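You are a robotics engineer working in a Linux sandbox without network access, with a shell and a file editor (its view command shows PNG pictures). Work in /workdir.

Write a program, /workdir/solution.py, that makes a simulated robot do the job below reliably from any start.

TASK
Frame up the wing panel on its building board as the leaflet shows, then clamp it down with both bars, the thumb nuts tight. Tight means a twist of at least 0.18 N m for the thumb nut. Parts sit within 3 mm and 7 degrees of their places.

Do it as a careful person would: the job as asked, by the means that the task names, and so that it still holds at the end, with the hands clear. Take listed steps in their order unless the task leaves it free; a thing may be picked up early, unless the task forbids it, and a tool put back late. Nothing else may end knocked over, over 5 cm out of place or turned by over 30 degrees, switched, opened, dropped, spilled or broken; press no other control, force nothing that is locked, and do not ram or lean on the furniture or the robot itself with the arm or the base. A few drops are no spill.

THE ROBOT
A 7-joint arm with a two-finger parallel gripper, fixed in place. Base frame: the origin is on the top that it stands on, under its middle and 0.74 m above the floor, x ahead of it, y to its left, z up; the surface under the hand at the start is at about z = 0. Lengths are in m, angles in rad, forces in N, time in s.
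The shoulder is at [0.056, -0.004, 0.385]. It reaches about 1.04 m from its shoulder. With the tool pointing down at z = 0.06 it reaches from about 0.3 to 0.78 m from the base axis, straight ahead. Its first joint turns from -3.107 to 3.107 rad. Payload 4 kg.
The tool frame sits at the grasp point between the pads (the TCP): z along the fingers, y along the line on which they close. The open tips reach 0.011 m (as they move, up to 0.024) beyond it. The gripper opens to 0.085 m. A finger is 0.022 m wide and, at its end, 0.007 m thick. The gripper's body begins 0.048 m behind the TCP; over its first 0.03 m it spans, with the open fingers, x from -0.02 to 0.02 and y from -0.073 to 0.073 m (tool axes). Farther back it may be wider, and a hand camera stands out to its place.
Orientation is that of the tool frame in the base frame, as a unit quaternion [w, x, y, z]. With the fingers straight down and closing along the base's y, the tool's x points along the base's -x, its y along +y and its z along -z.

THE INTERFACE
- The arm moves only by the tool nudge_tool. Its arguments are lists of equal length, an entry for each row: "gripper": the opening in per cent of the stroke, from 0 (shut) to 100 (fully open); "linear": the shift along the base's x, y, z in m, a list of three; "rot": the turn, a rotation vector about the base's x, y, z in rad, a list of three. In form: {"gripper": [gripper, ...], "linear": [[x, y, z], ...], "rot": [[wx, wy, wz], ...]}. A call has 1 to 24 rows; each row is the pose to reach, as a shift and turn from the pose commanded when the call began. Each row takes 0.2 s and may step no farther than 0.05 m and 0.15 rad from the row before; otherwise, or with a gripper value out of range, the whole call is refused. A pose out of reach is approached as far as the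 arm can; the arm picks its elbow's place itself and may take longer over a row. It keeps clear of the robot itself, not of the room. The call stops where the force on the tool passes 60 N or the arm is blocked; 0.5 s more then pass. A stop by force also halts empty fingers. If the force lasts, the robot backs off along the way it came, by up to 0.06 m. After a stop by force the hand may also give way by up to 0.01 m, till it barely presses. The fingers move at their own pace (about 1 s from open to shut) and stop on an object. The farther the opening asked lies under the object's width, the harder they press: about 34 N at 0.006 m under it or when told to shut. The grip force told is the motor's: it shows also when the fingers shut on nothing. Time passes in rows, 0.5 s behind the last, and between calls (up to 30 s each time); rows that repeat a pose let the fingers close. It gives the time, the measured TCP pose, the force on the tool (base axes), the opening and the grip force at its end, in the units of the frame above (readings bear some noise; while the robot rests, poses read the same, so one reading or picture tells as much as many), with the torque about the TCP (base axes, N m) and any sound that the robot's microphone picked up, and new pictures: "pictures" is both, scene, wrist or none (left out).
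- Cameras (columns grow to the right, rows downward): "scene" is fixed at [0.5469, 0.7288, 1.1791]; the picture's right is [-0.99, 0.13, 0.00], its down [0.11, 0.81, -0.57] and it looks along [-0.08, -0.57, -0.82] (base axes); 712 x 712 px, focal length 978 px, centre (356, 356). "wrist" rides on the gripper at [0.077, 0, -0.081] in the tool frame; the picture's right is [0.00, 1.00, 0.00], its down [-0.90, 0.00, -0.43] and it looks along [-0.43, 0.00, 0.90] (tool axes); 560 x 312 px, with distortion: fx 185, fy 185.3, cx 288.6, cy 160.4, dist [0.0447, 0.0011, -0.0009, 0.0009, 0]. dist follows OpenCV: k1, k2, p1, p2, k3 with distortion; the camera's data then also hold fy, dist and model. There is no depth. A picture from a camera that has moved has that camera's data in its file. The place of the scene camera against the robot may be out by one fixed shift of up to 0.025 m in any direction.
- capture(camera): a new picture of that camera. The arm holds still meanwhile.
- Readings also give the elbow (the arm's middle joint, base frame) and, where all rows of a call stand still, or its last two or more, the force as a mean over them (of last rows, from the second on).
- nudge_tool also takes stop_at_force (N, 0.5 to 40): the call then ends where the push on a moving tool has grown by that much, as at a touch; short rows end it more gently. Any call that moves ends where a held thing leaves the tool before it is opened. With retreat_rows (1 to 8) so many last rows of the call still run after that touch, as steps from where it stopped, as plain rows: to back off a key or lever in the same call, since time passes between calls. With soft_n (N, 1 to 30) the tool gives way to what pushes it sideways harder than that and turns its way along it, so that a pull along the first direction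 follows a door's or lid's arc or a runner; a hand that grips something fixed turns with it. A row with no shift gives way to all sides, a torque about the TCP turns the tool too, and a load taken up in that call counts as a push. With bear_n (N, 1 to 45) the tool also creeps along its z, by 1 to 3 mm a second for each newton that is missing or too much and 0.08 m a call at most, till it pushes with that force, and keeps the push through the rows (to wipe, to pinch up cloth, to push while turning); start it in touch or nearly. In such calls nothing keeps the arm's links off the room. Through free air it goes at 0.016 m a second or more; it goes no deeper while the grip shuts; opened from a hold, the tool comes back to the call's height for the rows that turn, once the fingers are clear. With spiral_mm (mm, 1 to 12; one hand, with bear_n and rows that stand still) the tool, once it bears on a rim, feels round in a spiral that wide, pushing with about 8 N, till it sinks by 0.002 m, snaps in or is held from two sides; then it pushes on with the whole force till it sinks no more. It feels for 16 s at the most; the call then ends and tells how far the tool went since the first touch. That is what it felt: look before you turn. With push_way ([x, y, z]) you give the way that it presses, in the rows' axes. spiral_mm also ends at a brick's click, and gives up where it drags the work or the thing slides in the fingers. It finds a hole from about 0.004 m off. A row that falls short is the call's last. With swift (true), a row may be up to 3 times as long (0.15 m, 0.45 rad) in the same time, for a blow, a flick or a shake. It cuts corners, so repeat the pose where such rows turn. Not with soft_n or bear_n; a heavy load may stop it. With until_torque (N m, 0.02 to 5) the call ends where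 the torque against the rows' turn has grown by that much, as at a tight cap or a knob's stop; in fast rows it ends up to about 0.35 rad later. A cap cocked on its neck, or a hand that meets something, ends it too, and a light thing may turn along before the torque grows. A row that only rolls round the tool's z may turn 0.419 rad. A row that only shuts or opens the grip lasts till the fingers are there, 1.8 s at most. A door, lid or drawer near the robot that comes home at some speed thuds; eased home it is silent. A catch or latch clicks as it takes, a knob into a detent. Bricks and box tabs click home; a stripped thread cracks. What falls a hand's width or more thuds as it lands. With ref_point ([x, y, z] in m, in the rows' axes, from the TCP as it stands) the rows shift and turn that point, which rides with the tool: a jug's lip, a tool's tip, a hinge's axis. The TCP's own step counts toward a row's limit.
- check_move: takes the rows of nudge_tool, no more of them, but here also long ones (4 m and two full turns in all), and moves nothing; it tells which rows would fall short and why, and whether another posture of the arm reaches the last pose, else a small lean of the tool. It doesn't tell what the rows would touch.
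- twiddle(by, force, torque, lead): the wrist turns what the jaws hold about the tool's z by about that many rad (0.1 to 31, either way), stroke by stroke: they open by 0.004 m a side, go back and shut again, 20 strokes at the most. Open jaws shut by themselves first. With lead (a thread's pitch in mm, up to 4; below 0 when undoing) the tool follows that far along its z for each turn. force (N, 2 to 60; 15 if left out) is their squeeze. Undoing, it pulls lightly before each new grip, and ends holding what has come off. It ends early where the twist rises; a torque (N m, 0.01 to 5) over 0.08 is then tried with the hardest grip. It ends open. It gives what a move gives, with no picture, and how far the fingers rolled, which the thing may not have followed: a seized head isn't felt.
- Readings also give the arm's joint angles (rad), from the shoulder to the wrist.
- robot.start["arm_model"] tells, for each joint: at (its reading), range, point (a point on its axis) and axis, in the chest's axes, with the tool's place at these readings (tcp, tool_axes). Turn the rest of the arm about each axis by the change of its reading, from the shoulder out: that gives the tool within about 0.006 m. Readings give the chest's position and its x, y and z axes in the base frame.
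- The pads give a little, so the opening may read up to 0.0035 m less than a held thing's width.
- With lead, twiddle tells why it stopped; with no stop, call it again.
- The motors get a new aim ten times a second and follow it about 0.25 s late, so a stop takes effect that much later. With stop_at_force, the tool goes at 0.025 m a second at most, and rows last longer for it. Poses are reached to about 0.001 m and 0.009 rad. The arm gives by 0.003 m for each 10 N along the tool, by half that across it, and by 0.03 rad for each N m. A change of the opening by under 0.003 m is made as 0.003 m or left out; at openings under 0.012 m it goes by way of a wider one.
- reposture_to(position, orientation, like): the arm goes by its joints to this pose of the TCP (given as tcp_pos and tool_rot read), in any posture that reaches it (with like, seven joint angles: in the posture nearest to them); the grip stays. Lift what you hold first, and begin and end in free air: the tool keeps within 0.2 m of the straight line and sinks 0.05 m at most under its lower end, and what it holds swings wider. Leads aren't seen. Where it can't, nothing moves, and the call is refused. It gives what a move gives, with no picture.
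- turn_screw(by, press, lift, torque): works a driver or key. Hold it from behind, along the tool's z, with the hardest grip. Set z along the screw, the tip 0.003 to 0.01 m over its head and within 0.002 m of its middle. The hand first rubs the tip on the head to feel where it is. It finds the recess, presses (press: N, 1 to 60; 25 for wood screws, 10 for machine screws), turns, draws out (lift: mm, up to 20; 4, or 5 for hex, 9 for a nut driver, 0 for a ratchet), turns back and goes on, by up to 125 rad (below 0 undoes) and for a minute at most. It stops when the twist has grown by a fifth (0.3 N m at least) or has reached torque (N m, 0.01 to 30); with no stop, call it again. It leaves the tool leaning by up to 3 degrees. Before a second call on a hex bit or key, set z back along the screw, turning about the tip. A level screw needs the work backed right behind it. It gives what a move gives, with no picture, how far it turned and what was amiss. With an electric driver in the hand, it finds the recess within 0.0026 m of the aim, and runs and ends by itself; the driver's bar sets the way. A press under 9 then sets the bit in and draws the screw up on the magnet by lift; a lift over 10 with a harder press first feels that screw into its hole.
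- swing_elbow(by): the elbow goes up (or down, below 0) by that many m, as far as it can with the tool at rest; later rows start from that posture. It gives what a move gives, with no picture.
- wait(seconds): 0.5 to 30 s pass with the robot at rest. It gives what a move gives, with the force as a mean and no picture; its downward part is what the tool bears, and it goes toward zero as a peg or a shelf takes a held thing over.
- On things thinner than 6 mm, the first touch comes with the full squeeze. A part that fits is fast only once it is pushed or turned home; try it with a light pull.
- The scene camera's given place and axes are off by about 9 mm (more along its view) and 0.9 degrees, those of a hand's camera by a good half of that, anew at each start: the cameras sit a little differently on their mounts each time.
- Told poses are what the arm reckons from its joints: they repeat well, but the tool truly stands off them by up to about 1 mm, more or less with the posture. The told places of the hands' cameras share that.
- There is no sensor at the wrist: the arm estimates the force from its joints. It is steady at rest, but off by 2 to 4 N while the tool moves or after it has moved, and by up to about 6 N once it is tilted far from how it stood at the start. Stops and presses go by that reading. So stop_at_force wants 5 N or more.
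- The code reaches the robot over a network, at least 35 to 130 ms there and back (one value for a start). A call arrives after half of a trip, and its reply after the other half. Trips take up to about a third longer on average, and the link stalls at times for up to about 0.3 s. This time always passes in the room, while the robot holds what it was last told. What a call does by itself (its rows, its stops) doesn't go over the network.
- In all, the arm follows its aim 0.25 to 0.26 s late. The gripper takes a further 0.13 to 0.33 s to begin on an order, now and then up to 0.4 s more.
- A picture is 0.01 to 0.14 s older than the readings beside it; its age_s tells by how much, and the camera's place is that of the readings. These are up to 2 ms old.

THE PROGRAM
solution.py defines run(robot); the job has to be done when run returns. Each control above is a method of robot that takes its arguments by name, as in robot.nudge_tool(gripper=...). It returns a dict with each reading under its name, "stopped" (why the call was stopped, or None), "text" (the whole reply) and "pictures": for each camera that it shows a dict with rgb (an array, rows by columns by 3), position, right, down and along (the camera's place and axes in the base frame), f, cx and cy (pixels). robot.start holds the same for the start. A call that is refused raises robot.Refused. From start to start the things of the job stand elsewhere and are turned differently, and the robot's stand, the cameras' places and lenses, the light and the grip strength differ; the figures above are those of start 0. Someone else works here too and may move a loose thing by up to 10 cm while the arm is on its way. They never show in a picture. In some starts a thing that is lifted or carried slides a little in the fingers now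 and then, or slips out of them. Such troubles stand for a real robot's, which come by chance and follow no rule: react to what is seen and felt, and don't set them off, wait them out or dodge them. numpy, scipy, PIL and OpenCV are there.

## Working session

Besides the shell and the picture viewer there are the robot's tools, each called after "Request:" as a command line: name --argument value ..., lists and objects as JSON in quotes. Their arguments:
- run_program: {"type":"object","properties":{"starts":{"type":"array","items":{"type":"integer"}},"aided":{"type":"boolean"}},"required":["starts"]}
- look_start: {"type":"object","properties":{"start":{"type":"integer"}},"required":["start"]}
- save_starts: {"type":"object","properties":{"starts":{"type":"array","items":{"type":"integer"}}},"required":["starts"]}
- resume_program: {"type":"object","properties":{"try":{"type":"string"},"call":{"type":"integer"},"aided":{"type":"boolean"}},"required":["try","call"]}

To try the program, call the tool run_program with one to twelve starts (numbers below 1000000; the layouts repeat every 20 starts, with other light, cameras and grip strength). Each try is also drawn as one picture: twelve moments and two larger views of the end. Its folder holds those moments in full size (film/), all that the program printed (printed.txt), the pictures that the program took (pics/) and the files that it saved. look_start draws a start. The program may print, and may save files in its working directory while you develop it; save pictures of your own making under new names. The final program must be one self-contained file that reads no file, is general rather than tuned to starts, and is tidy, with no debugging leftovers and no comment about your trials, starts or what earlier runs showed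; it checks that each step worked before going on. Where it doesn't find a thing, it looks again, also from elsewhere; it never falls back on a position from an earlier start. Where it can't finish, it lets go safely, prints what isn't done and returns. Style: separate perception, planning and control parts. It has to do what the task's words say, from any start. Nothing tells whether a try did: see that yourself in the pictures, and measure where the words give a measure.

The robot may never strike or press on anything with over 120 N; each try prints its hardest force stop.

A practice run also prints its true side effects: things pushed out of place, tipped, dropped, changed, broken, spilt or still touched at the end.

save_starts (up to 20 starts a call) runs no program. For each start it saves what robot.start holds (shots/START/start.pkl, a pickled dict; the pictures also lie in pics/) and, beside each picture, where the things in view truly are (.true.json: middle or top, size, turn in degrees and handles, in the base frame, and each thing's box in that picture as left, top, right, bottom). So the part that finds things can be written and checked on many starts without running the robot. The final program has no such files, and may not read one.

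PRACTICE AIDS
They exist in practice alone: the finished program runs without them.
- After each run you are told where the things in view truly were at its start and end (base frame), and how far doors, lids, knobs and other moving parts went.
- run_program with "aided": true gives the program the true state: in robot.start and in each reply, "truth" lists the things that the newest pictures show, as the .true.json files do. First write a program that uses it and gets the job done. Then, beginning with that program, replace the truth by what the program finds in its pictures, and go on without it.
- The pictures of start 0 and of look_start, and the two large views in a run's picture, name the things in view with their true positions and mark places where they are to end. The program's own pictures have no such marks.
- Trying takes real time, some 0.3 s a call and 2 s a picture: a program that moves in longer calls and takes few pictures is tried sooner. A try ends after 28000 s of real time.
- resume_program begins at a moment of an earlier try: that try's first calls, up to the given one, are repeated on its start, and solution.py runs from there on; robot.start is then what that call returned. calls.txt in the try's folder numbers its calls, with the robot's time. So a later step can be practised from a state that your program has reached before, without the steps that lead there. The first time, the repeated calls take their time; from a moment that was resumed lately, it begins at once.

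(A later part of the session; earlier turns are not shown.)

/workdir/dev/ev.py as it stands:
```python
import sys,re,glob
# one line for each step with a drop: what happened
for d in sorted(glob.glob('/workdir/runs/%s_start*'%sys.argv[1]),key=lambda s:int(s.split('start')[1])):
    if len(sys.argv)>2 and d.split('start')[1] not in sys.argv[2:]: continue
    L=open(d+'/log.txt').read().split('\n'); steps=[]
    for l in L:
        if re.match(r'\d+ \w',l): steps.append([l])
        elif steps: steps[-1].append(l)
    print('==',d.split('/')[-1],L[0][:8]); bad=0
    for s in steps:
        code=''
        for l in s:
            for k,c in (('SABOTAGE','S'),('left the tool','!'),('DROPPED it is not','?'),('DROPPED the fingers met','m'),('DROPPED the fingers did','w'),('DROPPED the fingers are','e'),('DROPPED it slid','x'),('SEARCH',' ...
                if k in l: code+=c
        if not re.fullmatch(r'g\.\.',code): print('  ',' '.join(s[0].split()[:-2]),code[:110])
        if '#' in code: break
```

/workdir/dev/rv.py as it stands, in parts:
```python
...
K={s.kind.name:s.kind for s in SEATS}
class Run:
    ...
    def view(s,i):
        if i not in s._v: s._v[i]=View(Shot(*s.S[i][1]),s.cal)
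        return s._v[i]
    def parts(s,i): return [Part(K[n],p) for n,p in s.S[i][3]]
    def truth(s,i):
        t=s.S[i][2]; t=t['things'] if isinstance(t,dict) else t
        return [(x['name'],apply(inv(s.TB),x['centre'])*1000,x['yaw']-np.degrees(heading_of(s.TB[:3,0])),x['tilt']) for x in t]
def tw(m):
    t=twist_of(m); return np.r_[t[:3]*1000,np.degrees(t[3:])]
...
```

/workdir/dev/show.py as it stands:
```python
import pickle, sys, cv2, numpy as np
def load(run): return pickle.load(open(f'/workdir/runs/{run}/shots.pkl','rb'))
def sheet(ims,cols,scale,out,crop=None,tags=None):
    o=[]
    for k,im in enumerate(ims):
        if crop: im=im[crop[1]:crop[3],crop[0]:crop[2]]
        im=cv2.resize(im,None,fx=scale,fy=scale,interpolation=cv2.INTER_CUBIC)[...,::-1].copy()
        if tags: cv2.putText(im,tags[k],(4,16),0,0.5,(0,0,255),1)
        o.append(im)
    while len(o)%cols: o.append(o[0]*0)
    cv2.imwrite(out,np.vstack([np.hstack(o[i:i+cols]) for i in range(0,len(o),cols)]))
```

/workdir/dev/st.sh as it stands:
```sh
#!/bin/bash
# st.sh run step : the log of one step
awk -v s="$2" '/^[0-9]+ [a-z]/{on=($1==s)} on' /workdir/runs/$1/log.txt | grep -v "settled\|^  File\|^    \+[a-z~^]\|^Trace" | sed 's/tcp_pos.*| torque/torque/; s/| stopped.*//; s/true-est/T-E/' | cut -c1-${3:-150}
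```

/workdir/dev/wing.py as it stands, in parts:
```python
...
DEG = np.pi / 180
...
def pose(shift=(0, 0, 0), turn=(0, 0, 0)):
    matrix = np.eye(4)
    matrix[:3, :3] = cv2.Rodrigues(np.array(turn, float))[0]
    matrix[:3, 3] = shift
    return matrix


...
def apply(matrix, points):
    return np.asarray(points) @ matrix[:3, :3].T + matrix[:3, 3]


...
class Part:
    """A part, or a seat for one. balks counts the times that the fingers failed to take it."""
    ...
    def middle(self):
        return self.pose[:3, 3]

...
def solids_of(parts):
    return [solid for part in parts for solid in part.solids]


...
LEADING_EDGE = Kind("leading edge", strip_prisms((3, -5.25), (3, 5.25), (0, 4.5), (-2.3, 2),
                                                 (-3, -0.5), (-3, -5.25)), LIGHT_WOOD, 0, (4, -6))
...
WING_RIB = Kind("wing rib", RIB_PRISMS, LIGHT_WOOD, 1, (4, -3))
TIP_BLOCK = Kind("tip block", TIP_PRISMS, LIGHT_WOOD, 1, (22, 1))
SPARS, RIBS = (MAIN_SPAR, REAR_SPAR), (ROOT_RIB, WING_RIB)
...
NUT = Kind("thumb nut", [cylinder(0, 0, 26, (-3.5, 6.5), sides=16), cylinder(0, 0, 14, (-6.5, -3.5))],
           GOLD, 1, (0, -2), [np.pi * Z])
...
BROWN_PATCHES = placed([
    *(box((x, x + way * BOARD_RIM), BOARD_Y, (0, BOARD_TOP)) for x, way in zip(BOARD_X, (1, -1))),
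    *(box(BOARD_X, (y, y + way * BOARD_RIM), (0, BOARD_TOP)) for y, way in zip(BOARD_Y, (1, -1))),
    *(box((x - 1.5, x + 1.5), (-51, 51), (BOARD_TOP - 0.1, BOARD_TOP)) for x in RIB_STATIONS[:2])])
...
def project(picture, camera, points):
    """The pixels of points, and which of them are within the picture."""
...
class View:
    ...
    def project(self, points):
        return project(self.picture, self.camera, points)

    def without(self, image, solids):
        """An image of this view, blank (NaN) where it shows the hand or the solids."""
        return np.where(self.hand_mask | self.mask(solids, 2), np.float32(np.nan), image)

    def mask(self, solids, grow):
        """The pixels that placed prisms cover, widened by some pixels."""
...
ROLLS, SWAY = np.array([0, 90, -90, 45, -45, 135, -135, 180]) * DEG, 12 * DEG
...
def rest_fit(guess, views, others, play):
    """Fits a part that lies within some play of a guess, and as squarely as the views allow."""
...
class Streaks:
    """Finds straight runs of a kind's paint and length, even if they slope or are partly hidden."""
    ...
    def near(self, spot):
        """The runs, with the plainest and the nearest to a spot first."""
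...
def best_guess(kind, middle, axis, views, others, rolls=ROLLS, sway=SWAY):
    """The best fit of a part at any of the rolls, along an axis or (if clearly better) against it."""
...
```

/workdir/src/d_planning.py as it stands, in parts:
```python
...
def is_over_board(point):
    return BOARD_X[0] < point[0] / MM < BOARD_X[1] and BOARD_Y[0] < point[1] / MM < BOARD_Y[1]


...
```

```bash
cd /workdir/dev; sed -i "s/('DROPPED it is not','?')/('DROPPED the part is not','?'),('fell short','f'),('WAY stand','U'),('WAY prop','P'),('WAY tumble','R'),('WAY topple','T'),('WAY lay_out','L')/; s/('TOPPLED','T'),//; s/('CLEARING','c'),//; s/if '#' in code: break/pass/" ev.py; python ev.py 029 20 21 44 45 48 49 52; ./st.sh 029_start48 19 140 | grep -v twiddle | head -60
```

```text
== 029_start20 found 20
   19 thumb nut call 492 g..fff
    
== 029_start21 found 20
   7 wing rib call 209 g..g...
   15 tip block call 397 g..g..
    
== 029_start44 found 20
   0 main spar call 64 g.Sg.wRg.wRsg..
   1 rear spar call 168 g.SsD.g..
   7 wing rib call 355 g.Ssg..
   13 leading edge call 499 g.Ssg..Ug..
   15 tip block call 599 g..g..g..
   16 bar call 663 g.Ssg..
   18 thumb nut call 733 g.Ssg..
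   19 thumb nut call 802 g#
    
== 029_start45 found 20
   1 rear spar call 89 g.!sg..
   7 wing rib call 233 g.Ssg..
   8 wing rib call 279 g.Ssg..
   11 wing rib call 373 g..g..
   15 tip block call 487 g.Ssg..g..
   18 thumb nut call 598 g.Ssg..
   19 thumb nut call 660 g.Rsg.Rsg.!Rsg.Rg.Rg.Rg.Rg.Rsg.!g......sD.g..
    
== 029_start48 found 20
   6 wing rib call 197 g.Ssg..
   9 wing rib call 284 g.Ssg..
   11 wing rib call 351 g..Ug..
   12 wing rib call 391 g..Ug..
   15 tip block call 475 g.!g.wsg.wg..
   16 bar call 550 g...
   19 thumb nut call 647 g.Ssg....sD.g..ff#
    
== 029_start49 found 20
   6 wing rib call 193 g.Ssg..
   12 wing rib call 332 g.mUg.mUg..Ug..
   15 tip block call 443 g.Ssg..
   17 bar call 512 g...
   18 thumb nut call 540 g.Ssg...
   19 thumb nut call 616 g.Ssg..
    
== 029_start52 found 20
   3 root rib call 128 g.!sg..
   9 wing rib call 264 g.Ssg..
   11 wing rib call 331 g..g..
   12 wing rib call 371 D#
   15 tip block call 415 g.S!sg..
   17 bar call 482 g.Ssg..
   19 thumb nut call 569 g.!sg..
    
19 thumb nut call 647 t 1104.1
   grasp [301.0 354.1 5.6] [0.6 -0.6 22.1 -43.7 1.7 1.8 36.5 0.0]
   fit pick #175 0.84 32 [-0.3 0.4 -0.0 0.0 -0.0 0.0] 
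   touch [-0.6 -0.7 -0.7] [-0.2 -0.3 -0.8]  call 653
   shut 24.0
   SABOTAGE 3 of 14 [279.5 326.4 200.0]
   DROPPED sabotage call 656
   fit locate #178 0.00 0 [300.3 353.8 178.7 0.0 0.0 1.2] stance 0 
   fit locate #184 0.89 68 [299.5 352.0 8.9 -27.1 -0.1 -0.6] stance 0 
   SEARCH [299.5 352.0 8.9 -27.1 -0.1 -0.6]
   misfit 337.2 x [201.5 267.0 -42.6 -27.1 -0.1 -0.6] | seat 
   grasp [299.5 352.0 8.9] [2.1 -7.7 23.5 -77.8 9.5 8.8 36.5 0.0]
   fit pick #185 0.55 24 [-0.4 1.9 0.1 0.0 -0.0 0.0] 
   touch [-0.1 -0.8 -0.3] [-2.2 -0.3 -0.3]  call 686
   shut 25.6
   held #186 [1.0 -9.6 -0.0 0.0 0.0 0.0] 
   touch [-1.8 0.4 4.0] [-2.1 2.4 8.6]  call 694
   touch [-0.7 0.6 7.5] [1.2 -0.9 -3.2] stop call 697
   touch [0.3 0.1 3.3] [-1.9 0.1 7.3]  call 700
   fit locate #189 0.41 29 [83.8 94.0 50.3 -73.6 124.5 27.9] stance 2 
   fit locate #195 0.96 45 [64.5 90.6 15.1 -0.0 0.0 100.0] stance 0 
   SEARCH [64.5 90.6 15.1 -0.0 0.0 100.0]
   misfit 49.8 x [-33.5 5.6 -36.4 -0.0 0.0 100.0] | seat 
   CLEARING [405.0 180.0] 4
   CLEARING [405.0 180.0] 4
   DRAG balks 0 (array([64.5, 90.6, 39.1]), array([-1.6, 8.9])) (array([64.5, 90.6, 39.1]), array([-8.9, -1.6])) (array([62.3, 103.1, 39.1])
   touch [-0.3 -0.0 9.5] [-1.6 -0.7 -0.6] stop call 730
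   shut 0.0
   WAY drag
   fit locate #198 0.91 85 [62.6 98.1 14.5 0.0 0.0 101.0] stance 0 
   misfit 52.9 x [-35.4 13.1 -37.0 0.0 0.0 101.0] | seat 
   grasp [62.6 98.1 14.5] [-0.0 -0.0 21.7 116.0 -0.0 0.0 36.5 0.0]
   fit pick #199 0.93 25 [-0.7 0.2 -0.0 0.0 -0.0 0.1] 
   touch [-0.1 -0.4 -0.1] [-0.5 -1.2 0.1]  call 746
   shut 25.6
   held #200 [-0.2 -0.6 -0.0 0.0 -0.0 -0.0] 
   touch [-0.1 -0.7 -0.6] [-1.9 0.6 -1.4]  call 753
   fit locate #203 0.91 70 [98.2 85.1 48.2 -0.0 0.0 -0.8] stance 0 
   misfit 3.3 x [0.2 0.1 -3.3 -0.0 0.0 -0.8] | seat 
   fit locate #206 0.92 67 [97.8 84.4 48.2 -0.0 0.0 -3.5] stance 0 
   misfit 3.3 x [-0.2 -0.6 -3.3 -0.0 0.0 -3.5] | seat 
   fit locate #209 0.95 70 [98.2 84.5 48.1 -0.0 0.0 -2.9] stance 0 
   misfit 3.4 x [0.2 -0.5 -3.4 -0.0 0.0 -2.9] | seat 
   fit locate #212 0.92 67 [97.9 84.7 47.7 -0.0 0.0 -2.0] stance 0 
   misfit 3.8 x [-0.1 -0.3 -3.8 -0.0 0.0 -2.0] | seat 
   fit locate #215 0.92 67 [98.0 84.4 48.1 -2.3 0.0 -3.4] stance 0 
   misfit 3.4 x [-0.0 -0.6 -3.4 -2.3 0.0 -3.4] | seat 
   fit locate #218 0.92 69 [98.3 84.9 47.9 -0.0 0.0 -2.4] stance 0 
   misfit 3.6 x [0.3 -0.1 -3.6 -0.0 0.0 -2.4] | seat 
   fit locate #221 0.92 66 [97.6 84.4 48.1 -0.0 0.0 -2.1] stance 0 
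   misfit 3.5 x [-0.4 -0.6 -3.4 -0.0 0.0 -2.1] | seat 
   fit locate #224 0.93 70 [97.7 84.7 48.3 -0.0 0.0 -2.6] stance 0 
   misfit 3.3 x [-0.3 -0.3 -3.2 -0.0 0.0 -2.6] | seat 
   fit locate #227 0.96 70 [97.3 84.3 48.0 -3.7 0.1 -4.1] stance 0 
   misfit 3.7 x [-0.7 -0.7 -3.5 -3.7 0.1 -4.1] | seat 
   fit locate #230 0.89 67 [97.2 85.5 48.0 -0.0 0.0 -3.8] stance 0 
   misfit 3.7 x [-0.8 0.5 -3.5 -0.0 0.0 -3.8] | seat 
   fit locate #233 0.95 69 [97.5 84.7 48.1 -2.0 0.1 -4.6] stance 0 
   misfit 3.4 x [-0.5 -0.3 -3.4 -2.0 0.1 -4.6] | seat 
   fit locate #236 0.91 69 [98.1 85.9 47.6 -0.0 0.0 -3.8] stance 0 
```

```bash
cd /workdir/dev; ./st.sh 029_start44 19 160 | grep -v twiddle | head -40; grep -n -A12 "^19 thumb" ../runs/029_start44/log.txt | tail -3 | cut -c1-200;  grep -B12 GAVEUP ../runs/029_start44/log.txt | cut -c1-160; ./st.sh 029_start52 12 200 | head -30; grep -A40 "^19 thumb" ../runs/029_start20/log.txt | grep twiddle | cut -c1-250
```

```text
19 thumb nut call 802 t 1288.6
   grasp [285.9 278.5 9.1] [-0.0 0.0 21.7 91.1 -16.5 16.7 29.5 0.0]
 GAVEUP Trouble('there is no clear way for the hand')
351- GAVEUP Trouble('there is no clear way for the hand')
352-20 review
353-   review main spar 0.98 191 [-0.2 0.2 -0.3 -0.0 0.0 -0.2] true-est [-0.9 -0.4 -0.0] yaw 0.0 tilt 0.0
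   fit locate #233 0.91 40 [-130.1 84.8 51.6 0.0 0.0 -0.2] stance 0 
   misfit 0.3 x [-0.1 -0.2 0.1 0.0 0.0 -0.2] | seat 
19 thumb nut call 802 t 1288.6
   grasp [285.9 278.5 9.1] [-0.0 0.0 21.7 91.1 -16.5 16.7 29.5 0.0]
  File "solution.py", line 1529, in travel
    self.follow(route(), settle=1)
                ~~~~~^^
  File "solution.py", line 1526, in route
    return self.space.route(self.tool, goal, self.opening, self.joints[-1], load)
           ~~~~~~~~~~~~~~~~^^^^^^^^^^^^^^^^^^^^^^^^^^^^^^^^^^^^^^^^^^^^^^^^^^^^^^
  File "solution.py", line 1317, in route
    raise Trouble("there is no clear way for the hand")
 GAVEUP Trouble('there is no clear way for the hand')
12 wing rib call 371 t 490.2
   CLEARING [475.0 215.0] 4
   CLEARING [475.0 215.0] 4
   DRAG balks 0
   WAY drag
 GAVEUP Trouble('the wing rib is stuck where the fingers cannot get at it')
   ! twiddle None tcp_pos: [0.3672, -0.124, 0.0735] | force: [1.6, -1.1, 0.4] | mean force: [1.65, -1.17, 0.44] | torque: [0.2, 0.19, 0.09] | width: 0.0381 | fingers rolled: 14.992 | strokes: 6
   ! twiddle None tcp_pos: [0.3672, -0.1235, 0.0742] | force: [1.4, -1.4, 0.9] | mean force: [1.4, -1.43, 0.87] | torque: [0.3, 0.18, 0.11] | width: 0.0373 | fingers rolled: 14.992 | strokes: 6
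   ! twiddle the twist at the wrist rose to the torque asked for tcp_pos: [0.3671, -0.1236, 0.0748] | force: [3.3, -1.4, -0.1] | mean force: [3.38, -1.32, 0.01] | torque: [0.2, 0.46, -0.07] | width: 0.0365 | fingers rolled: 8.517 | strokes: 5 | stopp
   ! twiddle the grip shut on nothing tcp_pos: [0.3618, -0.1591, 0.074] | force: [1.9, -0.4, 1.2] | mean force: [1.95, -0.41, 1.24] | torque: [0.18, 0.17, 0.05] | width: 0.0 | fingers rolled: 7.173 | strokes: 6 | stopped: the grip shut on nothing
   ! twiddle the twist at the wrist rose to the torque asked for tcp_pos: [0.367, -0.1235, 0.0756] | force: [1.9, -2.2, -1.8] | mean force: [1.88, -2.2, -1.82] | torque: [0.51, 0.23, -0.06] | width: 0.0373 | fingers rolled: 3.63 | strokes: 3 | stoppe
   ! twiddle None tcp_pos: [0.3673, -0.1234, 0.0743] | force: [2.8, 0.6, -0.2] | mean force: [2.53, 0.67, -0.15] | torque: [-0.02, 0.41, -0.04] | width: 0.0367 | fingers rolled: 11.275 | strokes: 7
   ! twiddle the twist at the wrist rose to the torque asked for tcp_pos: [0.3675, -0.1239, 0.0768] | force: [2.9, -2.7, 1.3] | mean force: [2.92, -2.73, 1.32] | torque: [0.45, 0.4, -0.09] | width: 0.0373 | fingers rolled: 0.035 | strokes: 2 | stoppe
   ! twiddle the twist at the wrist rose to the torque asked for tcp_pos: [0.3665, -0.1232, 0.076] | force: [2.8, -1.3, -0.2] | mean force: [2.84, -1.34, -0.12] | torque: [0.27, 0.4, -0.08] | width: 0.0367 | fingers rolled: 0.035 | strokes: 2 | stopp
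```

```bash
cd /workdir/dev; grep -m14 "fit locate\|grasp\|touch" ../runs/029_start1/log.txt | cut -c1-190; grep -m14 "fit locate\|grasp" ../runs/029_start7/log.txt | cut -c1-190 | tail -6; python - <<'EOF'
from rv import *
R=Run('029_start48')
i=len(R.S)-1
print([t for t in R.truth(240) if 'nut' in t[0] or 'bar' in t[0]])
print(set(t[0] for i in (0,5,20,30) for t in R.truth(i)))
EOF
sed -n 505,545p ../runs/029_start20/calls.txt | cut -c1-120
```

```text
   grasp [-20.1 150.3 17.8] [4.0 -0.0 18.2 -180.0 0.0 -0.0 13.0 0.0]
   touch [-0.4 0.4 -0.1] [0.0 0.4 0.0]  call 70
   fit locate #34 0.99 187 [-155.2 -150.8 3.7 90.0 0.1 0.1] stance 3 true-est [-0.3 0.0 -0.7] yaw -0.1 tilt 90.0
   grasp [-155.2 -150.8 3.7] [0.0 20.2 -0.0 -179.9 -0.0 -0.0 21.5 0.0]
   touch [-0.0 0.4 0.2] [-0.6 0.0 -0.8]  call 88
   touch [-0.1 0.0 8.2] [-0.9 -0.9 -0.2] stop call 91
   fit locate #40 0.87 127 [-75.2 -81.7 16.6 24.6 0.4 -0.1] stance 0 true-est [-0.4 -7.5 -13.6] yaw -0.0 tilt 107.0
   grasp [-75.2 -81.7 16.6] [4.0 -0.0 18.2 179.9 24.6 0.4 17.0 0.0]
   touch [0.6 -0.4 -0.6] [0.4 -0.1 -0.4]  call 109
   fit locate #46 0.85 89 [-75.9 -82.5 16.0 24.3 0.2 0.1] stance 0 true-est [0.2 -6.8 -13.0] yaw -0.1 tilt 107.0
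   grasp [-75.9 -82.5 16.0] [4.0 -0.0 18.6 -179.9 24.3 0.2 17.0 0.0]
   touch [0.6 -0.6 -0.3] [-0.5 -0.2 -0.9]  call 133
   fit locate #52 0.83 86 [-75.6 -82.6 16.2 24.1 0.3 -0.0] stance 0 true-est [-0.1 -6.6 -13.2] yaw -0.0 tilt 107.0
   grasp [-75.6 -82.6 16.2] [28.0 -0.0 18.6 180.0 24.1 0.3 17.0 0.0]
   grasp [-75.6 -82.4 16.1] [-4.9 -0.0 20.4 170.7 27.5 -33.2 17.0 0.0]
   fit locate #64 0.77 68 [-75.1 -82.5 14.9 31.1 0.8 0.1] stance 0 true-est [0.9 -5.4 -11.9] yaw -0.3 tilt 120.0
   grasp [-75.1 -82.5 14.9] [-4.3 -0.0 21.6 170.9 27.7 -33.2 17.0 0.0]
   fit locate #70 0.87 90 [-74.9 -83.1 15.2 32.2 0.6 -0.0] stance 0 true-est [0.7 -5.8 -12.2] yaw -0.2 tilt 107.0
   grasp [-74.9 -83.1 15.2] [1.3 -0.0 20.9 168.8 27.4 -38.6 17.0 18.0]
   fit locate #76 0.80 75 [-75.0 -82.8 14.4 33.5 0.8 -0.0] stance 0 true-est [0.8 -5.1 -11.4] yaw -0.2 tilt 122.0
[]
{'leading edge strip', 'wing rib', 'main spar', 'top stringer', 'wing tip block', 'rear spar', 'trailing edge strip', 'root rib'}
505 891.5 s nudge_tool
506 892.6 s nudge_tool
507 893.7 s nudge_tool
508 894.6 s nudge_tool
509 895.6 s nudge_tool
510 897.7 s nudge_tool
511 899.1 s nudge_tool
512 899.8 s nudge_tool
513 904.0 s nudge_tool
514 907.2 s nudge_tool
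515 908.8 s nudge_tool
516 909.8 s nudge_tool
517 973.9 s twiddle
518 978.0 s nudge_tool
519 979.8 s nudge_tool
520 980.8 s nudge_tool
521 981.7 s nudge_tool
522 1045.0 s twiddle
523 1049.2 s nudge_tool
524 1051.0 s nudge_tool
525 1051.9 s nudge_tool
526 1052.9 s nudge_tool
527 1053.9 s nudge_tool
528 1099.0 s twiddle
529 1102.5 s nudge_tool
530 1103.5 s nudge_tool
531 1104.4 s nudge_tool
532 1105.4 s nudge_tool
533 1169.5 s twiddle
534 1171.0 s nudge_tool
535 1172.0 s nudge_tool
536 1172.0 s capture
537 1173.3 s swing_elbow
538 1175.1 s nudge_tool
539 1177.6 s nudge_tool
540 1187.2 s reposture_to
541 1191.3 s nudge_tool
542 1194.3 s nudge_tool
543 1194.3 s capture
544 1196.2 s swing_elbow
545 1200.4 s nudge_tool
```

```bash
cd /workdir/dev; python - <<'EOF'
from rv import *
R=Run('029_start20')
for i in range(126,137): print(i,R.S[i][0],np.round(np.degrees(R.S[i][1][3])))
R=Run('029_start52')
i=max(i for i,s in enumerate(R.S) if s[0]==12) if any(s[0]==12 for s in R.S) else max(i for i,s in enumerate(R.S) if s[0]==11)
for p in R.parts(i):
    if p.kind in RIBS and not is_over_board(p.middle) or p.kind is TIP_BLOCK: print(p.kind.name,tw(p.pose))
print([t for t in R.truth(i) if 'rib' in t[0] and abs(t[1][0])>200])
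R=Run('029_start44')
print(R.state['leaflet'])
for k in (30,len(R.S)-1):
  for p in R.parts(k):
    if p.kind is NUT: print(tw(p.pose))
EOF
./st.sh 029_start52 9 170; ./st.sh 029_start52 11 170; ./st.sh 029_start49 12 170; ./st.sh 029_start48 11 170;
```

```text
126 18 [ 13.  46.  12. 102. -16.  34. -36.]
127 18 [ 24.  46.  15.  91. -16.  45. -47.]
128 18 [ 10.  34.  12. 121. -16.  26. -31.]
129 19 [-52.  60.  20.  92. -76.  42. -58.]
130 19 [-36.  39.  14. 141. -98.  36.  -6.]
131 19 [  20.   68.   78.  129.  -79.   68. -173.]
132 19 [ -8.  37.  34. 119. -37.  34. -98.]
133 19 [-52.  55. -65. 119.  66.  55.  84.]
134 19 [  28.   84.   94.  131.  -83.   89. -175.]
135 19 [ -8.  38.  32. 118. -37.  34. -97.]
136 19 [-52.  56. -66. 120.  68.  55.  84.]
tip block [262.32 170.37  16.73  -0.    -0.     0.08]
wing rib [209.37  23.98   1.45   0.29 -90.     0.29]
[('wing rib', array([213.59,  24.61,   8.  ]), np.float64(1.0), 38)]
(np.float64(0.29000000000000004), np.float64(0.2400000000000004))
[285.6  279.03   6.83  -0.    -0.    87.9 ]
[326.05 182.34  12.    -0.     0.    39.91]
[285.93 278.49   9.07  11.94  27.56 133.77]
[-130.    85.    51.5    0.     0.     0. ]
9 wing rib call 264 t 364.1
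   grasp [297.6 30.2 17.8] [-0.0 4.8 21.5 89.9 -2.5 0.0 14.0 0.0]
   fit pick #87 0.96 71 [0.4 -1.5 -0.0 0.0 -0.0 0.2] T-E [0.4 1.6 0.2] yaw -0.1 tilt 0.0
   touch [0.3 0.8 -0.2] [1.7 0.5 1.9]  call 269
   shut 3.0
   SABOTAGE 5 of 12 [198.0 26.2 100.0]
   DROPPED sabotage call 272
   fit locate #90 0.15 28 [226.4 26.1 88.5 -1.3 73.8 -3.3] stance 3 T-E [-12.8 -1.5 -80.5] yaw 12.2 tilt 38.0
   fit locate #96 0.96 77 [209.4 24.0 1.5 0.3 -90.0 0.3] stance 1 T-E [4.2 0.6 6.5] yaw -85.7 tilt 38.0
   SEARCH [209.4 24.0 1.5 0.3 -90.0 0.3]
   misfit 229.4 x [168.4 24.0 -26.0 0.3 -90.0 0.3] | seat T-E [-38.1 0.6 0.5] yaw 0.0 tilt 0.0
   grasp [324.8 30.2 17.6] [-0.0 4.0 21.1 90.0 -0.0 0.0 14.0 0.0]
   fit pick #97 0.97 72 [0.0 -1.3 -0.0 0.0 -0.0 0.1] T-E [0.5 1.3 0.4] yaw -0.0 tilt 0.0
   touch [0.2 0.1 0.1] [0.4 0.0 1.7]  call 295
   shut 3.0
   held #98 [0.1 1.3 -0.0 -0.0 -0.0 -0.0] T-E [1.0 0.6 -0.4] yaw -0.1 tilt 0.0
   touch [-0.0 0.3 2.1] [-0.4 -0.7 8.1]  call 301
   fit locate #101 0.96 161 [41.1 0.8 26.9 -0.0 -0.0 0.1] stance 0 T-E [-0.0 -0.2 1.1] yaw -0.1 tilt 0.0
   misfit 1.3 x [0.1 0.8 -0.6 -0.0 -0.0 0.1] | seat T-E [0.1 0.6 0.5] yaw 0.0 tilt 0.0
11 wing rib call 331 t 442.7
   grasp [-352.6 30.2 17.2] [-0.0 4.0 21.1 89.8 0.0 -0.0 14.0 0.0]
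   fit pick #107 0.97 72 [0.7 -1.6 -0.0 0.0 -0.0 0.2] T-E [-0.1 1.7 0.8] yaw 0.0 tilt 0.0
   touch [-0.1 0.3 0.2] [2.2 0.0 2.5]  call 336
   shut 3.0
   held #108 [0.1 4.1 -0.0 -0.0 -0.0 -0.0] T-E [0.3 -1.9 0.5] yaw -0.0 tilt 0.0
   touch [0.0 -0.2 -0.4] [0.4 -0.1 0.6]  call 343
   fit locate #111 0.86 144 [117.0 -0.9 34.1 -3.5 0.0 0.3] stance 0 T-E [0.4 -1.3 0.9] yaw -0.3 tilt 3.0
   misfit 9.8 x [-0.0 -0.9 6.6 -3.5 0.0 0.3] | seat T-E [0.4 -2.3 7.5] yaw 0.0 tilt 3.0
   grasp [117.0 -0.9 34.1] [-0.0 4.0 21.1 90.3 -3.5 -0.0 14.0 0.0]
   fit pick #112 1.00 47 [0.3 -1.1 0.0 0.0 -0.0 0.1] T-E [0.2 -0.2 0.8] yaw -0.4 tilt 3.0
   touch [0.0 0.4 0.3] [0.5 0.3 1.6]  call 357
   shut 3.0
   held #113 [0.1 0.1 -0.0 -0.0 -0.0 -0.0] T-E [0.3 0.2 0.6] yaw 0.5 tilt 1.0
   touch [-0.2 0.5 -0.2] [0.6 0.4 1.6]  call 364
   fit locate #116 0.96 159 [117.1 1.0 27.8 -0.0 0.0 -0.1] stance 0 T-E [0.4 -0.4 0.2] yaw 0.1 tilt 0.0
   misfit 1.4 x [0.1 1.0 0.3 -0.0 0.0 -0.1] | seat T-E [0.4 0.6 0.5] yaw 0.0 tilt 0.0
12 wing rib call 332 t 454.2
   CLEARING [475.0 180.0] 4
   grasp [-276.1 28.4 15.6] [0.2 2.6 19.3 88.7 4.3 -27.1 24.9 315.0]
   fit pick #102 0.92 68 [-0.1 0.2 -0.1 -0.1 0.0 -0.0] T-E [-0.2 0.5 0.5] yaw 52.0 tilt 90.0
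   touch [-0.8 -0.3 2.0] [1.0 1.3 0.4]  call 339
   DROPPED the fingers met something on the way call 339
   WAY stand_up
   fit locate #105 0.93 183 [-275.1 28.5 15.6 -3.2 -90.0 -3.6] stance 1 T-E [-0.1 0.6 0.4] yaw -87.9 tilt 90.0
   misfit 574.9 x [-430.1 28.5 -11.9 -3.2 -90.0 -3.6] | seat T-E [-38.2 0.1 0.5] yaw 0.0 tilt 0.0
   CLEARING [475.0 180.0] 4
   grasp [-275.1 28.5 15.6] [0.2 1.9 19.7 87.5 6.0 -27.4 24.9 315.0]
   fit pick #106 0.93 69 [-0.0 0.4 -0.2 -0.3 -0.0 -0.0] T-E [-0.3 0.2 0.4] yaw -87.5 tilt 90.0
   touch [-0.7 0.0 1.9] [0.9 2.1 0.0]  call 350
   DROPPED the fingers met something on the way call 350
   WAY stand_up
   fit locate #109 0.93 182 [-272.6 28.5 15.8 -3.3 -90.0 -3.8] stance 1 T-E [-0.6 0.6 0.2] yaw 84.5 tilt 90.0
   misfit 571.7 x [-427.6 28.5 -11.7 -3.3 -90.0 -3.8] | seat T-E [-38.2 0.1 0.5] yaw 0.0 tilt 0.0
   CLEARING [475.0 180.0] 4
   grasp [-272.6 28.5 15.8] [1.2 17.2 20.2 90.1 16.2 -30.4 22.5 306.0]
   fit pick #110 0.95 69 [-0.0 0.3 -0.2 -0.1 0.0 -0.0] T-E [-0.7 0.4 0.2] yaw 84.0 tilt 90.0
   touch [-0.7 -0.5 1.4] [-0.2 1.2 -2.1]  call 363
   shut 2.9
   touch [0.3 0.2 2.6] [3.1 2.0 4.8]  call 367
   shut 2.9
   WAY stand_up
   fit locate #113 0.92 201 [474.4 179.5 9.9 -0.0 -0.0 -118.9] stance 0 T-E [0.4 -0.4 0.1] yaw -0.1 tilt 0.0
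   misfit 489.1 x [319.4 179.5 -17.6 -0.0 -0.0 -118.9] | seat T-E [-38.2 0.1 0.5] yaw 0.0 tilt 0.0
   grasp [474.4 179.5 9.9] [-0.0 5.6 22.0 -28.9 2.4 4.4 14.0 0.0]
   fit pick #114 1.00 70 [0.3 0.3 -0.1 0.0 -0.0 0.0] T-E [0.3 0.0 0.2] yaw -0.1 tilt 0.0
   touch [0.1 -0.0 -0.2] [1.9 0.8 -2.0]  call 382
   shut 2.9
   held #115 [-0.0 0.6 -0.0 -0.0 -0.0 0.0] T-E [0.2 -0.8 0.0] yaw -0.4 tilt 0.0
   touch [-0.1 -0.2 -0.3] [2.3 1.0 -0.9]  call 389
   fit locate #118 0.96 159 [155.0 0.3 27.0 -0.0 -0.0 0.3] stance 0 T-E [-0.2 -0.2 1.0] yaw -0.3 tilt 0.0
   misfit 0.8 x [-0.0 0.3 -0.5 -0.0 -0.0 0.3] | seat T-E [-0.2 0.1 0.5] yaw 0.0 tilt 0.0
11 wing rib call 351 t 491.3
   CLEARING [440.0 145.0] 4
   grasp [304.6 29.7 16.1] [-1.1 22.0 16.9 90.0 0.2 39.0 18.5 273.0]
   fit pick #107 0.95 59 [0.1 0.1 0.7 0.2 0.0 0.1] T-E [-0.5 0.3 -0.0] yaw -87.7 tilt 90.0
   touch [1.1 -0.2 1.5] [-2.6 -2.6 6.7]  call 355
   shut 3.2
   touch [-0.2 0.4 8.4] [-1.5 0.7 -0.3] stop call 360
   shut 2.8
   WAY stand_up
   fit locate #110 0.93 207 [439.7 146.5 9.6 -0.0 -0.0 -127.8] stance 0 T-E [0.1 -0.4 0.4] yaw -0.2 tilt 0.0
   misfit 473.1 x [322.7 146.5 -17.9 -0.0 -0.0 -127.8] | seat T-E [-38.2 1.1 0.5] yaw -0.0 tilt 0.0
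   grasp [439.7 146.5 9.6] [-0.0 7.1 22.6 -37.8 6.1 7.9 14.0 0.0]
   fit pick #111 1.00 74 [0.1 -0.3 -0.0 0.0 -0.0 -0.1] T-E [0.4 -0.4 0.5] yaw -0.2 tilt 0.0
   touch [-0.3 -0.8 -0.9] [-1.0 -0.1 -0.2]  call 374
   shut 2.8
   held #112 [-0.1 -0.5 0.0 0.0 -0.0 0.0] T-E [0.0 0.5 0.2] yaw 0.1 tilt 1.0
   touch [0.5 0.0 0.1] [-1.9 0.5 0.0]  call 384
   fit locate #115 0.96 152 [116.8 0.9 27.0 -0.0 -0.0 -0.4] stance 0 T-E [-0.0 -0.8 1.0] yaw 0.4 tilt 0.0
   misfit 1.4 x [-0.2 0.9 -0.5 -0.0 -0.0 -0.4] | seat T-E [-0.2 0.1 0.5] yaw -0.0 tilt 0.0
```

```bash
cd /workdir/runs; for d in 029_*; do echo $d $(stat -c %y $d/solution.py | cut -c12-19) $(stat -c %y $d/state0.pkl 2>/dev/null| cut -c12-19) $(stat -c %y $d/log.txt | cut -c12-19); done; grep -c twiddle 029_start48/log.txt; grep twiddle 029_start48/log.txt | sed 's/tcp_pos.*| torque/torque/' | cut -c1-150 | sed -n '5,16p'
```

```text
029_start1 23:59:20 00:10:05
029_start17 00:00:25 00:12:44
029_start2 23:59:55 00:10:20
029_start20 23:59:54 00:03:13 00:31:47
029_start21 23:59:15 00:02:27 00:26:06
029_start3 23:59:21 00:12:55
029_start44 00:00:28 00:03:40 00:29:17
029_start45 23:59:51 00:03:22 00:40:58
029_start48 23:59:20 00:02:38 04:28:20
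029_start49 00:00:28 00:03:31 00:29:45
029_start52 23:59:55 00:03:10 00:27:29
029_start7 00:00:28 00:11:35
128
   ! twiddle it turns too hard, or the strokes slip, at about 0.28 N m torque: [0.1, -0.06, -0.03] | width: 0.012 | fingers rolled: 4.311 | strokes: 5
   ! twiddle None torque: [0.27, -0.33, -0.09] | width: 0.0196 | fingers rolled: 14.992 | strokes: 6
   ! twiddle None torque: [0.05, -0.17, -0.14] | width: 0.0196 | fingers rolled: 14.992 | strokes: 6
   ! twiddle None torque: [0.09, -0.08, 0.03] | width: 0.0192 | fingers rolled: 14.992 | strokes: 6
   ! twiddle None torque: [0.25, -0.14, -0.08] | width: 0.02 | fingers rolled: 14.992 | strokes: 6
   ! twiddle None torque: [-0.13, -0.1, -0.22] | width: 0.0196 | fingers rolled: 14.992 | strokes: 6
   ! twiddle None torque: [0.01, 0.07, -0.04] | width: 0.0196 | fingers rolled: 14.992 | strokes: 6
   ! twiddle None torque: [0.08, -0.15, 0.0] | width: 0.0192 | fingers rolled: 14.992 | strokes: 6
   ! twiddle None torque: [0.09, 0.04, 0.02] | width: 0.02 | fingers rolled: 14.992 | strokes: 6
   ! twiddle the grip shut on nothing torque: [-0.12, -0.07, -0.11] | width: 0.0128 | fingers rolled: 4.189 | strokes: 2 | stopped: the grip shut on n
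   ! twiddle None torque: [-0.02, -0.42, -0.05] | width: 0.0196 | fingers rolled: 14.992 | strokes: 6
   ! twiddle None torque: [0.24, -0.22, -0.05] | width: 0.0192 | fingers rolled: 14.992 | strokes: 6
```

```bash
cd /workdir/dev; cat vw.py; cat t50.py; python vw.py 1.0 029_1:37 029_1:38 029_1:39 029_1:40 029_52:95 029_52:96
```

```text
# vw.py run:i,run:i ... : sheet of raw pictures
import sys
from rv import *
ims=[]; runs={}
for a in sys.argv[2:]:
    n,i=a.split(':'); n=n.replace('_','_start')
    if n not in runs: runs={n:Run(n)}
    im=runs[n].S[int(i)][1][1]['rgb']; s=float(sys.argv[1])*312/im.shape[0]
    im=cv2.resize(im,None,fx=s,fy=s,interpolation=cv2.INTER_CUBIC); im=cv2.copyMakeBorder(im,0,0,0,int(560*float(sys.argv[1]))-im.shape[1],0) if im.shape[1]<int(560*float(sys.argv[1])) else im
    ims.append(cv2.putText(im.copy(),a,(5,15),0,0.5,(255,0,0),1))
sheet(ims,3 if float(sys.argv[1])<1.3 else 2,1,'/workdir/v/a.png')
# replay recorded searches with the streak finder
from rv import *
import re,glob,time,sys
N={'trailing edge':'trailing edge strip','leading edge':'leading edge strip','tip block':'wing tip block','bar':'clamp bar'}
def cases(name):
    L=open(f'/workdir/runs/{name}/log.txt').read().split('\n'); kind=None; last=-99
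    for l in L:
        m=re.match(r'\d+ ([a-z ]+?) +call',l)
        if m: kind=K[m.group(1)]
        m=re.match(r'   fit locate #(\d+) ([\d.]+) (\d+) \[([^\]]*)\]',l)
        if m:
            k=int(m.group(1)); bad=float(m.group(2))*min(int(m.group(3))/25,1)<0.65
            if bad and last!=1: yield kind,k,np.array(m.group(4).split(),float)
            last=1 if bad else 0
        elif 'grasp' in l or re.match(r'\d',l): last=0
if __name__=='__main__':
  for name in sys.argv[1:]:
    only=None
    if ':' in name: name,only=name.split(':')
    name=name.replace('_','_start'); R=Run(name)
    for kind,k,t in cases(name):
        if k+4>=len(R.S) or only and int(only)!=k: continue
        P=R.parts(k)
        if not any(p.kind is kind for p in P): continue
        lost=min((p for p in P if p.kind is kind),key=lambda p:norm(p.middle-t[:3]/1000)); known=[p for p in P if p is not lost]
        V=[R.view(i) for i in range(k-(4 if kind.length>0.25 else 2),k+5)]
        T=[x for i in range(k,min(k+12,len(R.S))) if R.S[i][2] and R.S[i][0]==R.S[k][0] and i<k+7 for x in R.truth(i) if x[0]==N.get(kind.name,kind.name) and min([norm(x[1]/1000-p.middle) for p in known if p.kind is kind]+[1])>0.004]
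        t0=time.time(); out='none'; n=0
        for s in find_strays(lost,V,known,lost.middle[:2],(0.34,0.26)):
            n+=1; f=refit(s,best_views(s,V,6),known)
            out='%d: %.2f %d %s st%d'%(n,f.support,f.matches,np.round(f.part.middle*1000),[s is f.part.stance for s in kind.stances].index(True))
            if T: x=min(T,key=lambda x:norm(x[1]/1000-f.part.middle)); out+=' err %.1f tilt %.0f/%.0f'%(norm(x[1]-f.part.middle*1000),np.degrees(np.arccos(np.clip(f.part.pose[2,2],-1,1))),x[3])
            if worth_of(f)>0.65: break
        print(name,k,kind.name,'|',out,'| true',(np.round(T[0][1]),T[0][3]) if T and ('err' not in out or norm(x[1]-f.part.middle*1000)>3) else '','%.0fs'%(time.time()-t0),flush=True); R._v={}
```

View /workdir/v/a.png

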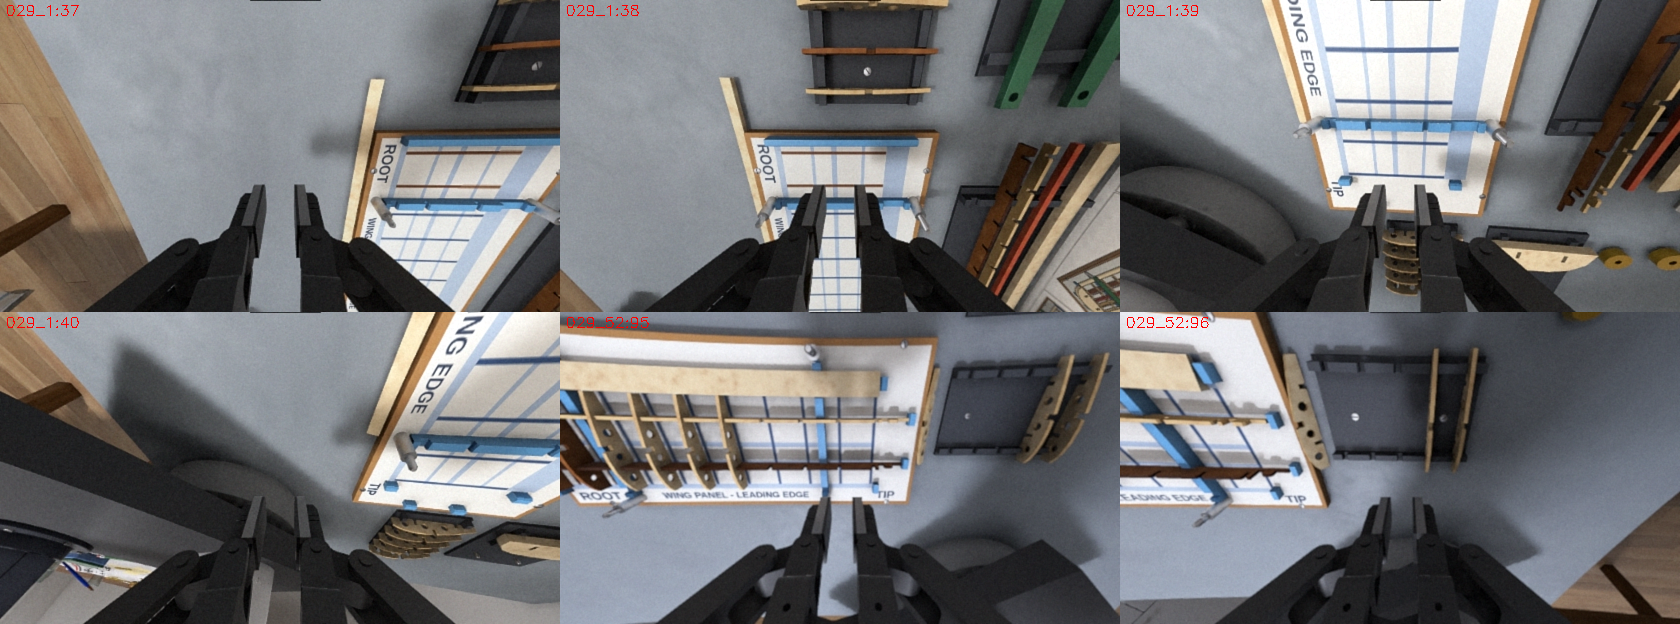

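```bash
cd /workdir/dev; cat > t53.py <<'EOF'
from rv import *
import time
def evidence(view,kind,others):
    im=view.without(view.paints[kind.paint],BROWN_PATCHES+solids_of(others))
    return np.nan_to_num(np.clip((im-0.07)/0.05,-1,1))
def cover(part,views,E):
    out=[]
    for v,e in zip(views,E):
        m=v.mask(part.solids,0); out.append((e[m].clip(0).sum(),e[m].clip(None,0).sum(),m.sum()))
    return np.array(out).sum(axis=0)
for name,k,kind,n in (('029_1',40,LEADING_EDGE,5),('029_7',64,LEADING_EDGE,5),('029_52',96,WING_RIB,2)):
    R=Run(name.replace('_','_start')); P=R.parts(k+1); V=[R.view(i) for i in range(k-n+1,k+1)]
    lost=min((p for p in P if p.kind is kind),key=lambda p:abs(p.middle[1]+0.08) if kind.is_long else abs(p.middle[0]-0.21)); O=[p for p in P if p is not lost]
    T=min(R.truth(k),key=lambda t:norm(t[1]/1000-lost.middle)); print(name,T)
    E=[evidence(v,kind,O) for v in V]
    f=rest_fit(lost,V,O,0.002); print(' wrong',tw(f.part.pose),'%.2f %d'%(f.support,f.matches),cover(f.part,V,E))
    t=time.time()
    for roll in ROLLS:
        f=best_guess(kind,T[1]/1000,lost.axis,V,O,rolls=[roll]); print('  ',round(roll/DEG),tw(f.part.pose),'%.2f %d'%(f.support,f.matches),cover(f.part,V,E))
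    print(time.time()-t)
    S=Streaks(kind,[R.view(i) for i in range(k-6,k+1)],O,lost.middle[:2],(0.34,0.26)).near(lost.middle)
    print([np.round(b.middle*1000) for b in S[:3]])
EOF
python t53.py
```

```text
029_1 ('leading edge strip', array([-75.62, -89.24,   3.  ]), np.float64(0.0), 107)
 wrong [-75.28 -81.65  16.92  24.79   0.52  -0.15] 0.79 117 [  424.36 -2528.04 14680.  ]
   0 [-75.01 -91.62   1.03  30.17   0.2   -0.07] 0.94 117 [ 2750.58 -4749.24 18385.  ]
   90 [-74.88 -89.25   1.91  94.47   0.03  -0.  ] 0.95 115 [ 2841.06 -3536.93 17919.  ]
   -90 [-74.98 -88.78   3.36 -71.87   0.12   0.1 ] 1.00 117 [ 2841.2  -4045.92 18570.  ]
   45 [-74.86 -90.76   1.38  48.64   0.09  -0.02] 0.94 118 [ 2804.34 -4208.95 16722.  ]
   -45 [-74.94 -88.88   3.67 -61.32  -0.01   0.03] 1.00 119 [ 2840.72 -4063.38 18581.  ]
   135 [-75.   -88.88   3.56 116.34   0.06  -0.02] 1.00 120 [ 2840.35 -4916.38 19478.  ]
   -135 [ -74.89  -88.65    3.44 -119.96    0.17    0.24] 0.94 111 [ 2835.97 -5272.2  18421.  ]
   180 [ -74.67  -89.9     0.01 -157.15    0.04   -0.02] 0.94 113 [ 2754.44 -3449.68 16838.  ]
0.5054950714111328
[array([-18., -92.,   6.]), array([ 75., -89.,   6.]), array([ 25., -88.,  11.])]
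029_7 ('leading edge strip', array([-74.2, -87.9,   3. ]), np.float64(-1.4210854715202004e-14), 120)
 wrong [-75.08 -82.46  14.85  31.16   0.79   0.13] 0.77 68 [  387.2  -6997.29 17541.  ]
   0 [-74.35 -88.3    2.44 -17.08  -0.79  -0.62] 0.88 79 [ 2531.64 -6735.92 18297.  ]
   90 [-73.96 -88.36   2.08 111.43   0.18  -0.16] 0.96 109 [ 2536.77 -4163.33 16863.  ]
   -90 [ -74.13  -88.07    2.63 -112.42    0.21    0.54] 0.95 104 [ 2536.69 -4462.53 15952.  ]
   45 [-73.99 -90.25  -0.16  56.92   0.36  -0.1 ] 0.93 107 [ 2522.89 -6990.56 17640.  ]
   -45 [-74.14 -88.45   3.43 -51.42   0.12   0.12] 1.00 107 [ 2536.86 -4011.49 16592.  ]
   135 [-74.17 -88.44   3.3  127.35   0.17  -0.18] 0.99 111 [ 2536.86 -4814.01 17413.  ]
   -135 [ -74.11  -88.6     0.89 -136.93    0.07    0.35] 0.95 105 [ 2515.76 -6960.43 17247.  ]
   180 [-74.27 -89.05   3.9  160.84   0.29  -0.59] 0.94 106 [ 2416.13 -5688.35 16824.  ]
0.5212070941925049
[array([-70., -90.,   2.]), array([ 34., -90.,   7.]), array([-74., -86.,  11.])]
029_52 ('wing rib', array([213.59,  24.61,   8.  ]), np.float64(1.0), 38)
 wrong [209.29  23.94   1.33   0.14 -90.     0.48] 0.95 76 [ 912.82 -166.65 3812.  ]
   0 [214.46  24.29   7.7    0.76 -16.62  -0.19] 0.96 75 [ 912.82 -153.11 2733.  ]
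   90 [ 209.33   23.98    1.87  122.09    0.17 -131.67] 0.95 75 [ 912.82 -181.38 4076.  ]
   -90 [209.32  23.94   1.8    0.11 -86.02   0.49] 0.95 76 [ 912.82 -157.65 3843.  ]
   45 [ 211.75   24.14    6.97   68.48    0.34 -166.17] 0.97 91 [ 912.82 -116.6  3655.  ]
   -45 [211.6   24.19   7.06   0.14 -46.11   0.29] 0.96 91 [ 912.7  -116.43 3463.  ]
   135 [211.13  24.05  -3.59 161.52   0.54 -79.24] 0.92 79 [ 912.19 -168.43 3016.  ]
   -135 [ 211.28   24.19   -3.6     0.46 -128.69    0.07] 0.92 78 [ 903.45 -154.66 2849.  ]
   180 [ 213.67   24.14   -5.62    0.37 -155.24    0.4 ] 0.69 79 [ 650.58 -131.58 2070.  ]
0.2629833221435547
[array([215.,  25.,   2.]), array([170.,  34.,   2.]), array([15., 36.,  6.])]
```

```bash
cd /workdir/dev; cat > t54.py <<'EOF'
from rv import *
import re,sys,time
def share(part,views,others):
    spine=apply(part.pose,np.linspace(*part.kind.ends,40)*0.9); vals=[]
    for v in views:
        px,within=v.project(spine); c,r=px[within].round().astype(int).T
        im=v.without(cv2.dilate(v.paints[part.kind.paint],np.ones((3,3))),BROWN_PATCHES+solids_of(others)); vals+=list(im[r,c])
    vals=np.array(vals); return (vals>0.07).sum(),(vals<=0.07).sum()
for name in sys.argv[1:]:
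    name=name.replace('_','_start'); R=Run(name); kind=None; out=[]
    for l in open(f'/workdir/runs/{name}/log.txt'):
        m=re.match(r'\d+ ([a-z ]+?) +call',l)
        if m: kind=K[m.group(1)]
        m=re.match(r'   fit locate #(\d+) ([\d.]+) (\d+) \[([^\]]*)\](.*)',l)
        if m and float(m.group(2))*min(int(m.group(3))/25,1)>0.65:
            k=int(m.group(1)); t=np.array(m.group(4).split(),float); p=Part(kind,pose(t[:3]/1000,t[3:]*DEG))
            if k+1>=len(R.S) or k>230: continue
            P=R.parts(k+1); me=min((q for q in P if q.kind is kind),key=lambda q:norm(q.middle-p.middle)); O=[q for q in P if q is not me]
            V=[R.view(i) for i in range(k-(3 if kind.is_long else 1),k+1)]
            a,b=share(p,V,O); R._v={}
            if b>0.15*(a+b) or a<12: out.append('%d %s %d/%d %s'%(k,kind.name[:6],a,b,m.group(5)[18:45]))
    print(name,*out[:12],sep='\n   ',flush=True)
EOF
python t54.py 029_1 029_7 029_44 029_45 029_48 029_49 029_52 029_17
```

```text
029_start1
   40 leadin 3/3  [-0.4 -7.5 -13.6] yaw -0.0
   46 leadin 4/3  [0.2 -6.8 -13.0] yaw -0.1 
   52 leadin 3/3  [-0.1 -6.6 -13.2] yaw -0.0
   58 leadin 3/3  [-0.2 -6.6 -13.0] yaw -0.1
   64 leadin 3/3  [-0.4 -6.5 -12.8] yaw -0.1
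   70 leadin 3/3  [-0.2 -6.7 -13.2] yaw -0.1
   76 leadin 3/3  [-0.2 -6.7 -13.1] yaw -0.1
   82 leadin 3/3  [-0.1 -6.8 -13.1] yaw -0.1
   88 leadin 4/3  [-0.2 -6.5 -13.1] yaw -0.1
   94 leadin 2/4  [-0.3 -6.8 -13.2] yaw -0.1
   100 leadin 4/3  [-0.6 -6.7 -13.1] yaw -0.1
   106 leadin 3/3  [-0.4 -6.7 -12.8] yaw -0.1
029_start7
   40 leadin 39/24  [-0.0 -0.3 -0.4] yaw 0.1 t
   46 leadin 12/51  [0.2 0.6 -0.8] yaw -0.1 ti
   52 leadin 41/27  [0.6 0.4 -0.6] yaw -0.1 ti
   58 leadin 0/7  [1.4 -6.5 -13.1] yaw -0.1 
   64 leadin 1/5  [0.9 -5.4 -11.9] yaw -0.3 
   70 leadin 2/4  [0.7 -5.8 -12.2] yaw -0.2 
   76 leadin 0/6  [0.8 -5.1 -11.4] yaw -0.2 
   82 leadin 0/6  [1.1 -5.3 -11.2] yaw -0.4 
   88 leadin 3/3  [1.2 -5.6 -11.4] yaw -0.3 
   94 leadin 2/5  [0.3 -5.9 -12.2] yaw -0.1 
   100 leadin 1/5  [0.3 -5.2 -11.7] yaw -0.2 
   106 leadin 1/5  [0.6 -5.2 -12.1] yaw -0.3 
029_start44
   34 main s 0/2  [0.6 7.4 -82.2] yaw 0.0 ti
   40 main s 0/6  [-3.0 -0.9 -58.0] yaw -0.1
029_start45
   192 thumb  0/0 
029_start48
   174 thumb  0/0 
   195 thumb  11/0 
   198 thumb  0/0 
   203 thumb  0/0 
   206 thumb  0/0 
   209 thumb  0/0 
   212 thumb  0/0 
   215 thumb  0/0 
   218 thumb  1/0 
   221 thumb  0/0 
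   224 thumb  0/0 
   227 thumb  0/0 
029_start49
   170 thumb  0/0 
   185 thumb  0/0 
029_start52
   96 wing r 0/0  [4.2 0.6 6.5] yaw -85.7 ti
   122 leadin 32/7  [0.7 -0.3 -1.1] yaw 0.0 ti
   168 thumb  0/0 
   183 thumb  0/0 
029_start17
   64 main s 7/40  [-1.3 19.5 15.9] yaw 3.0 t
```

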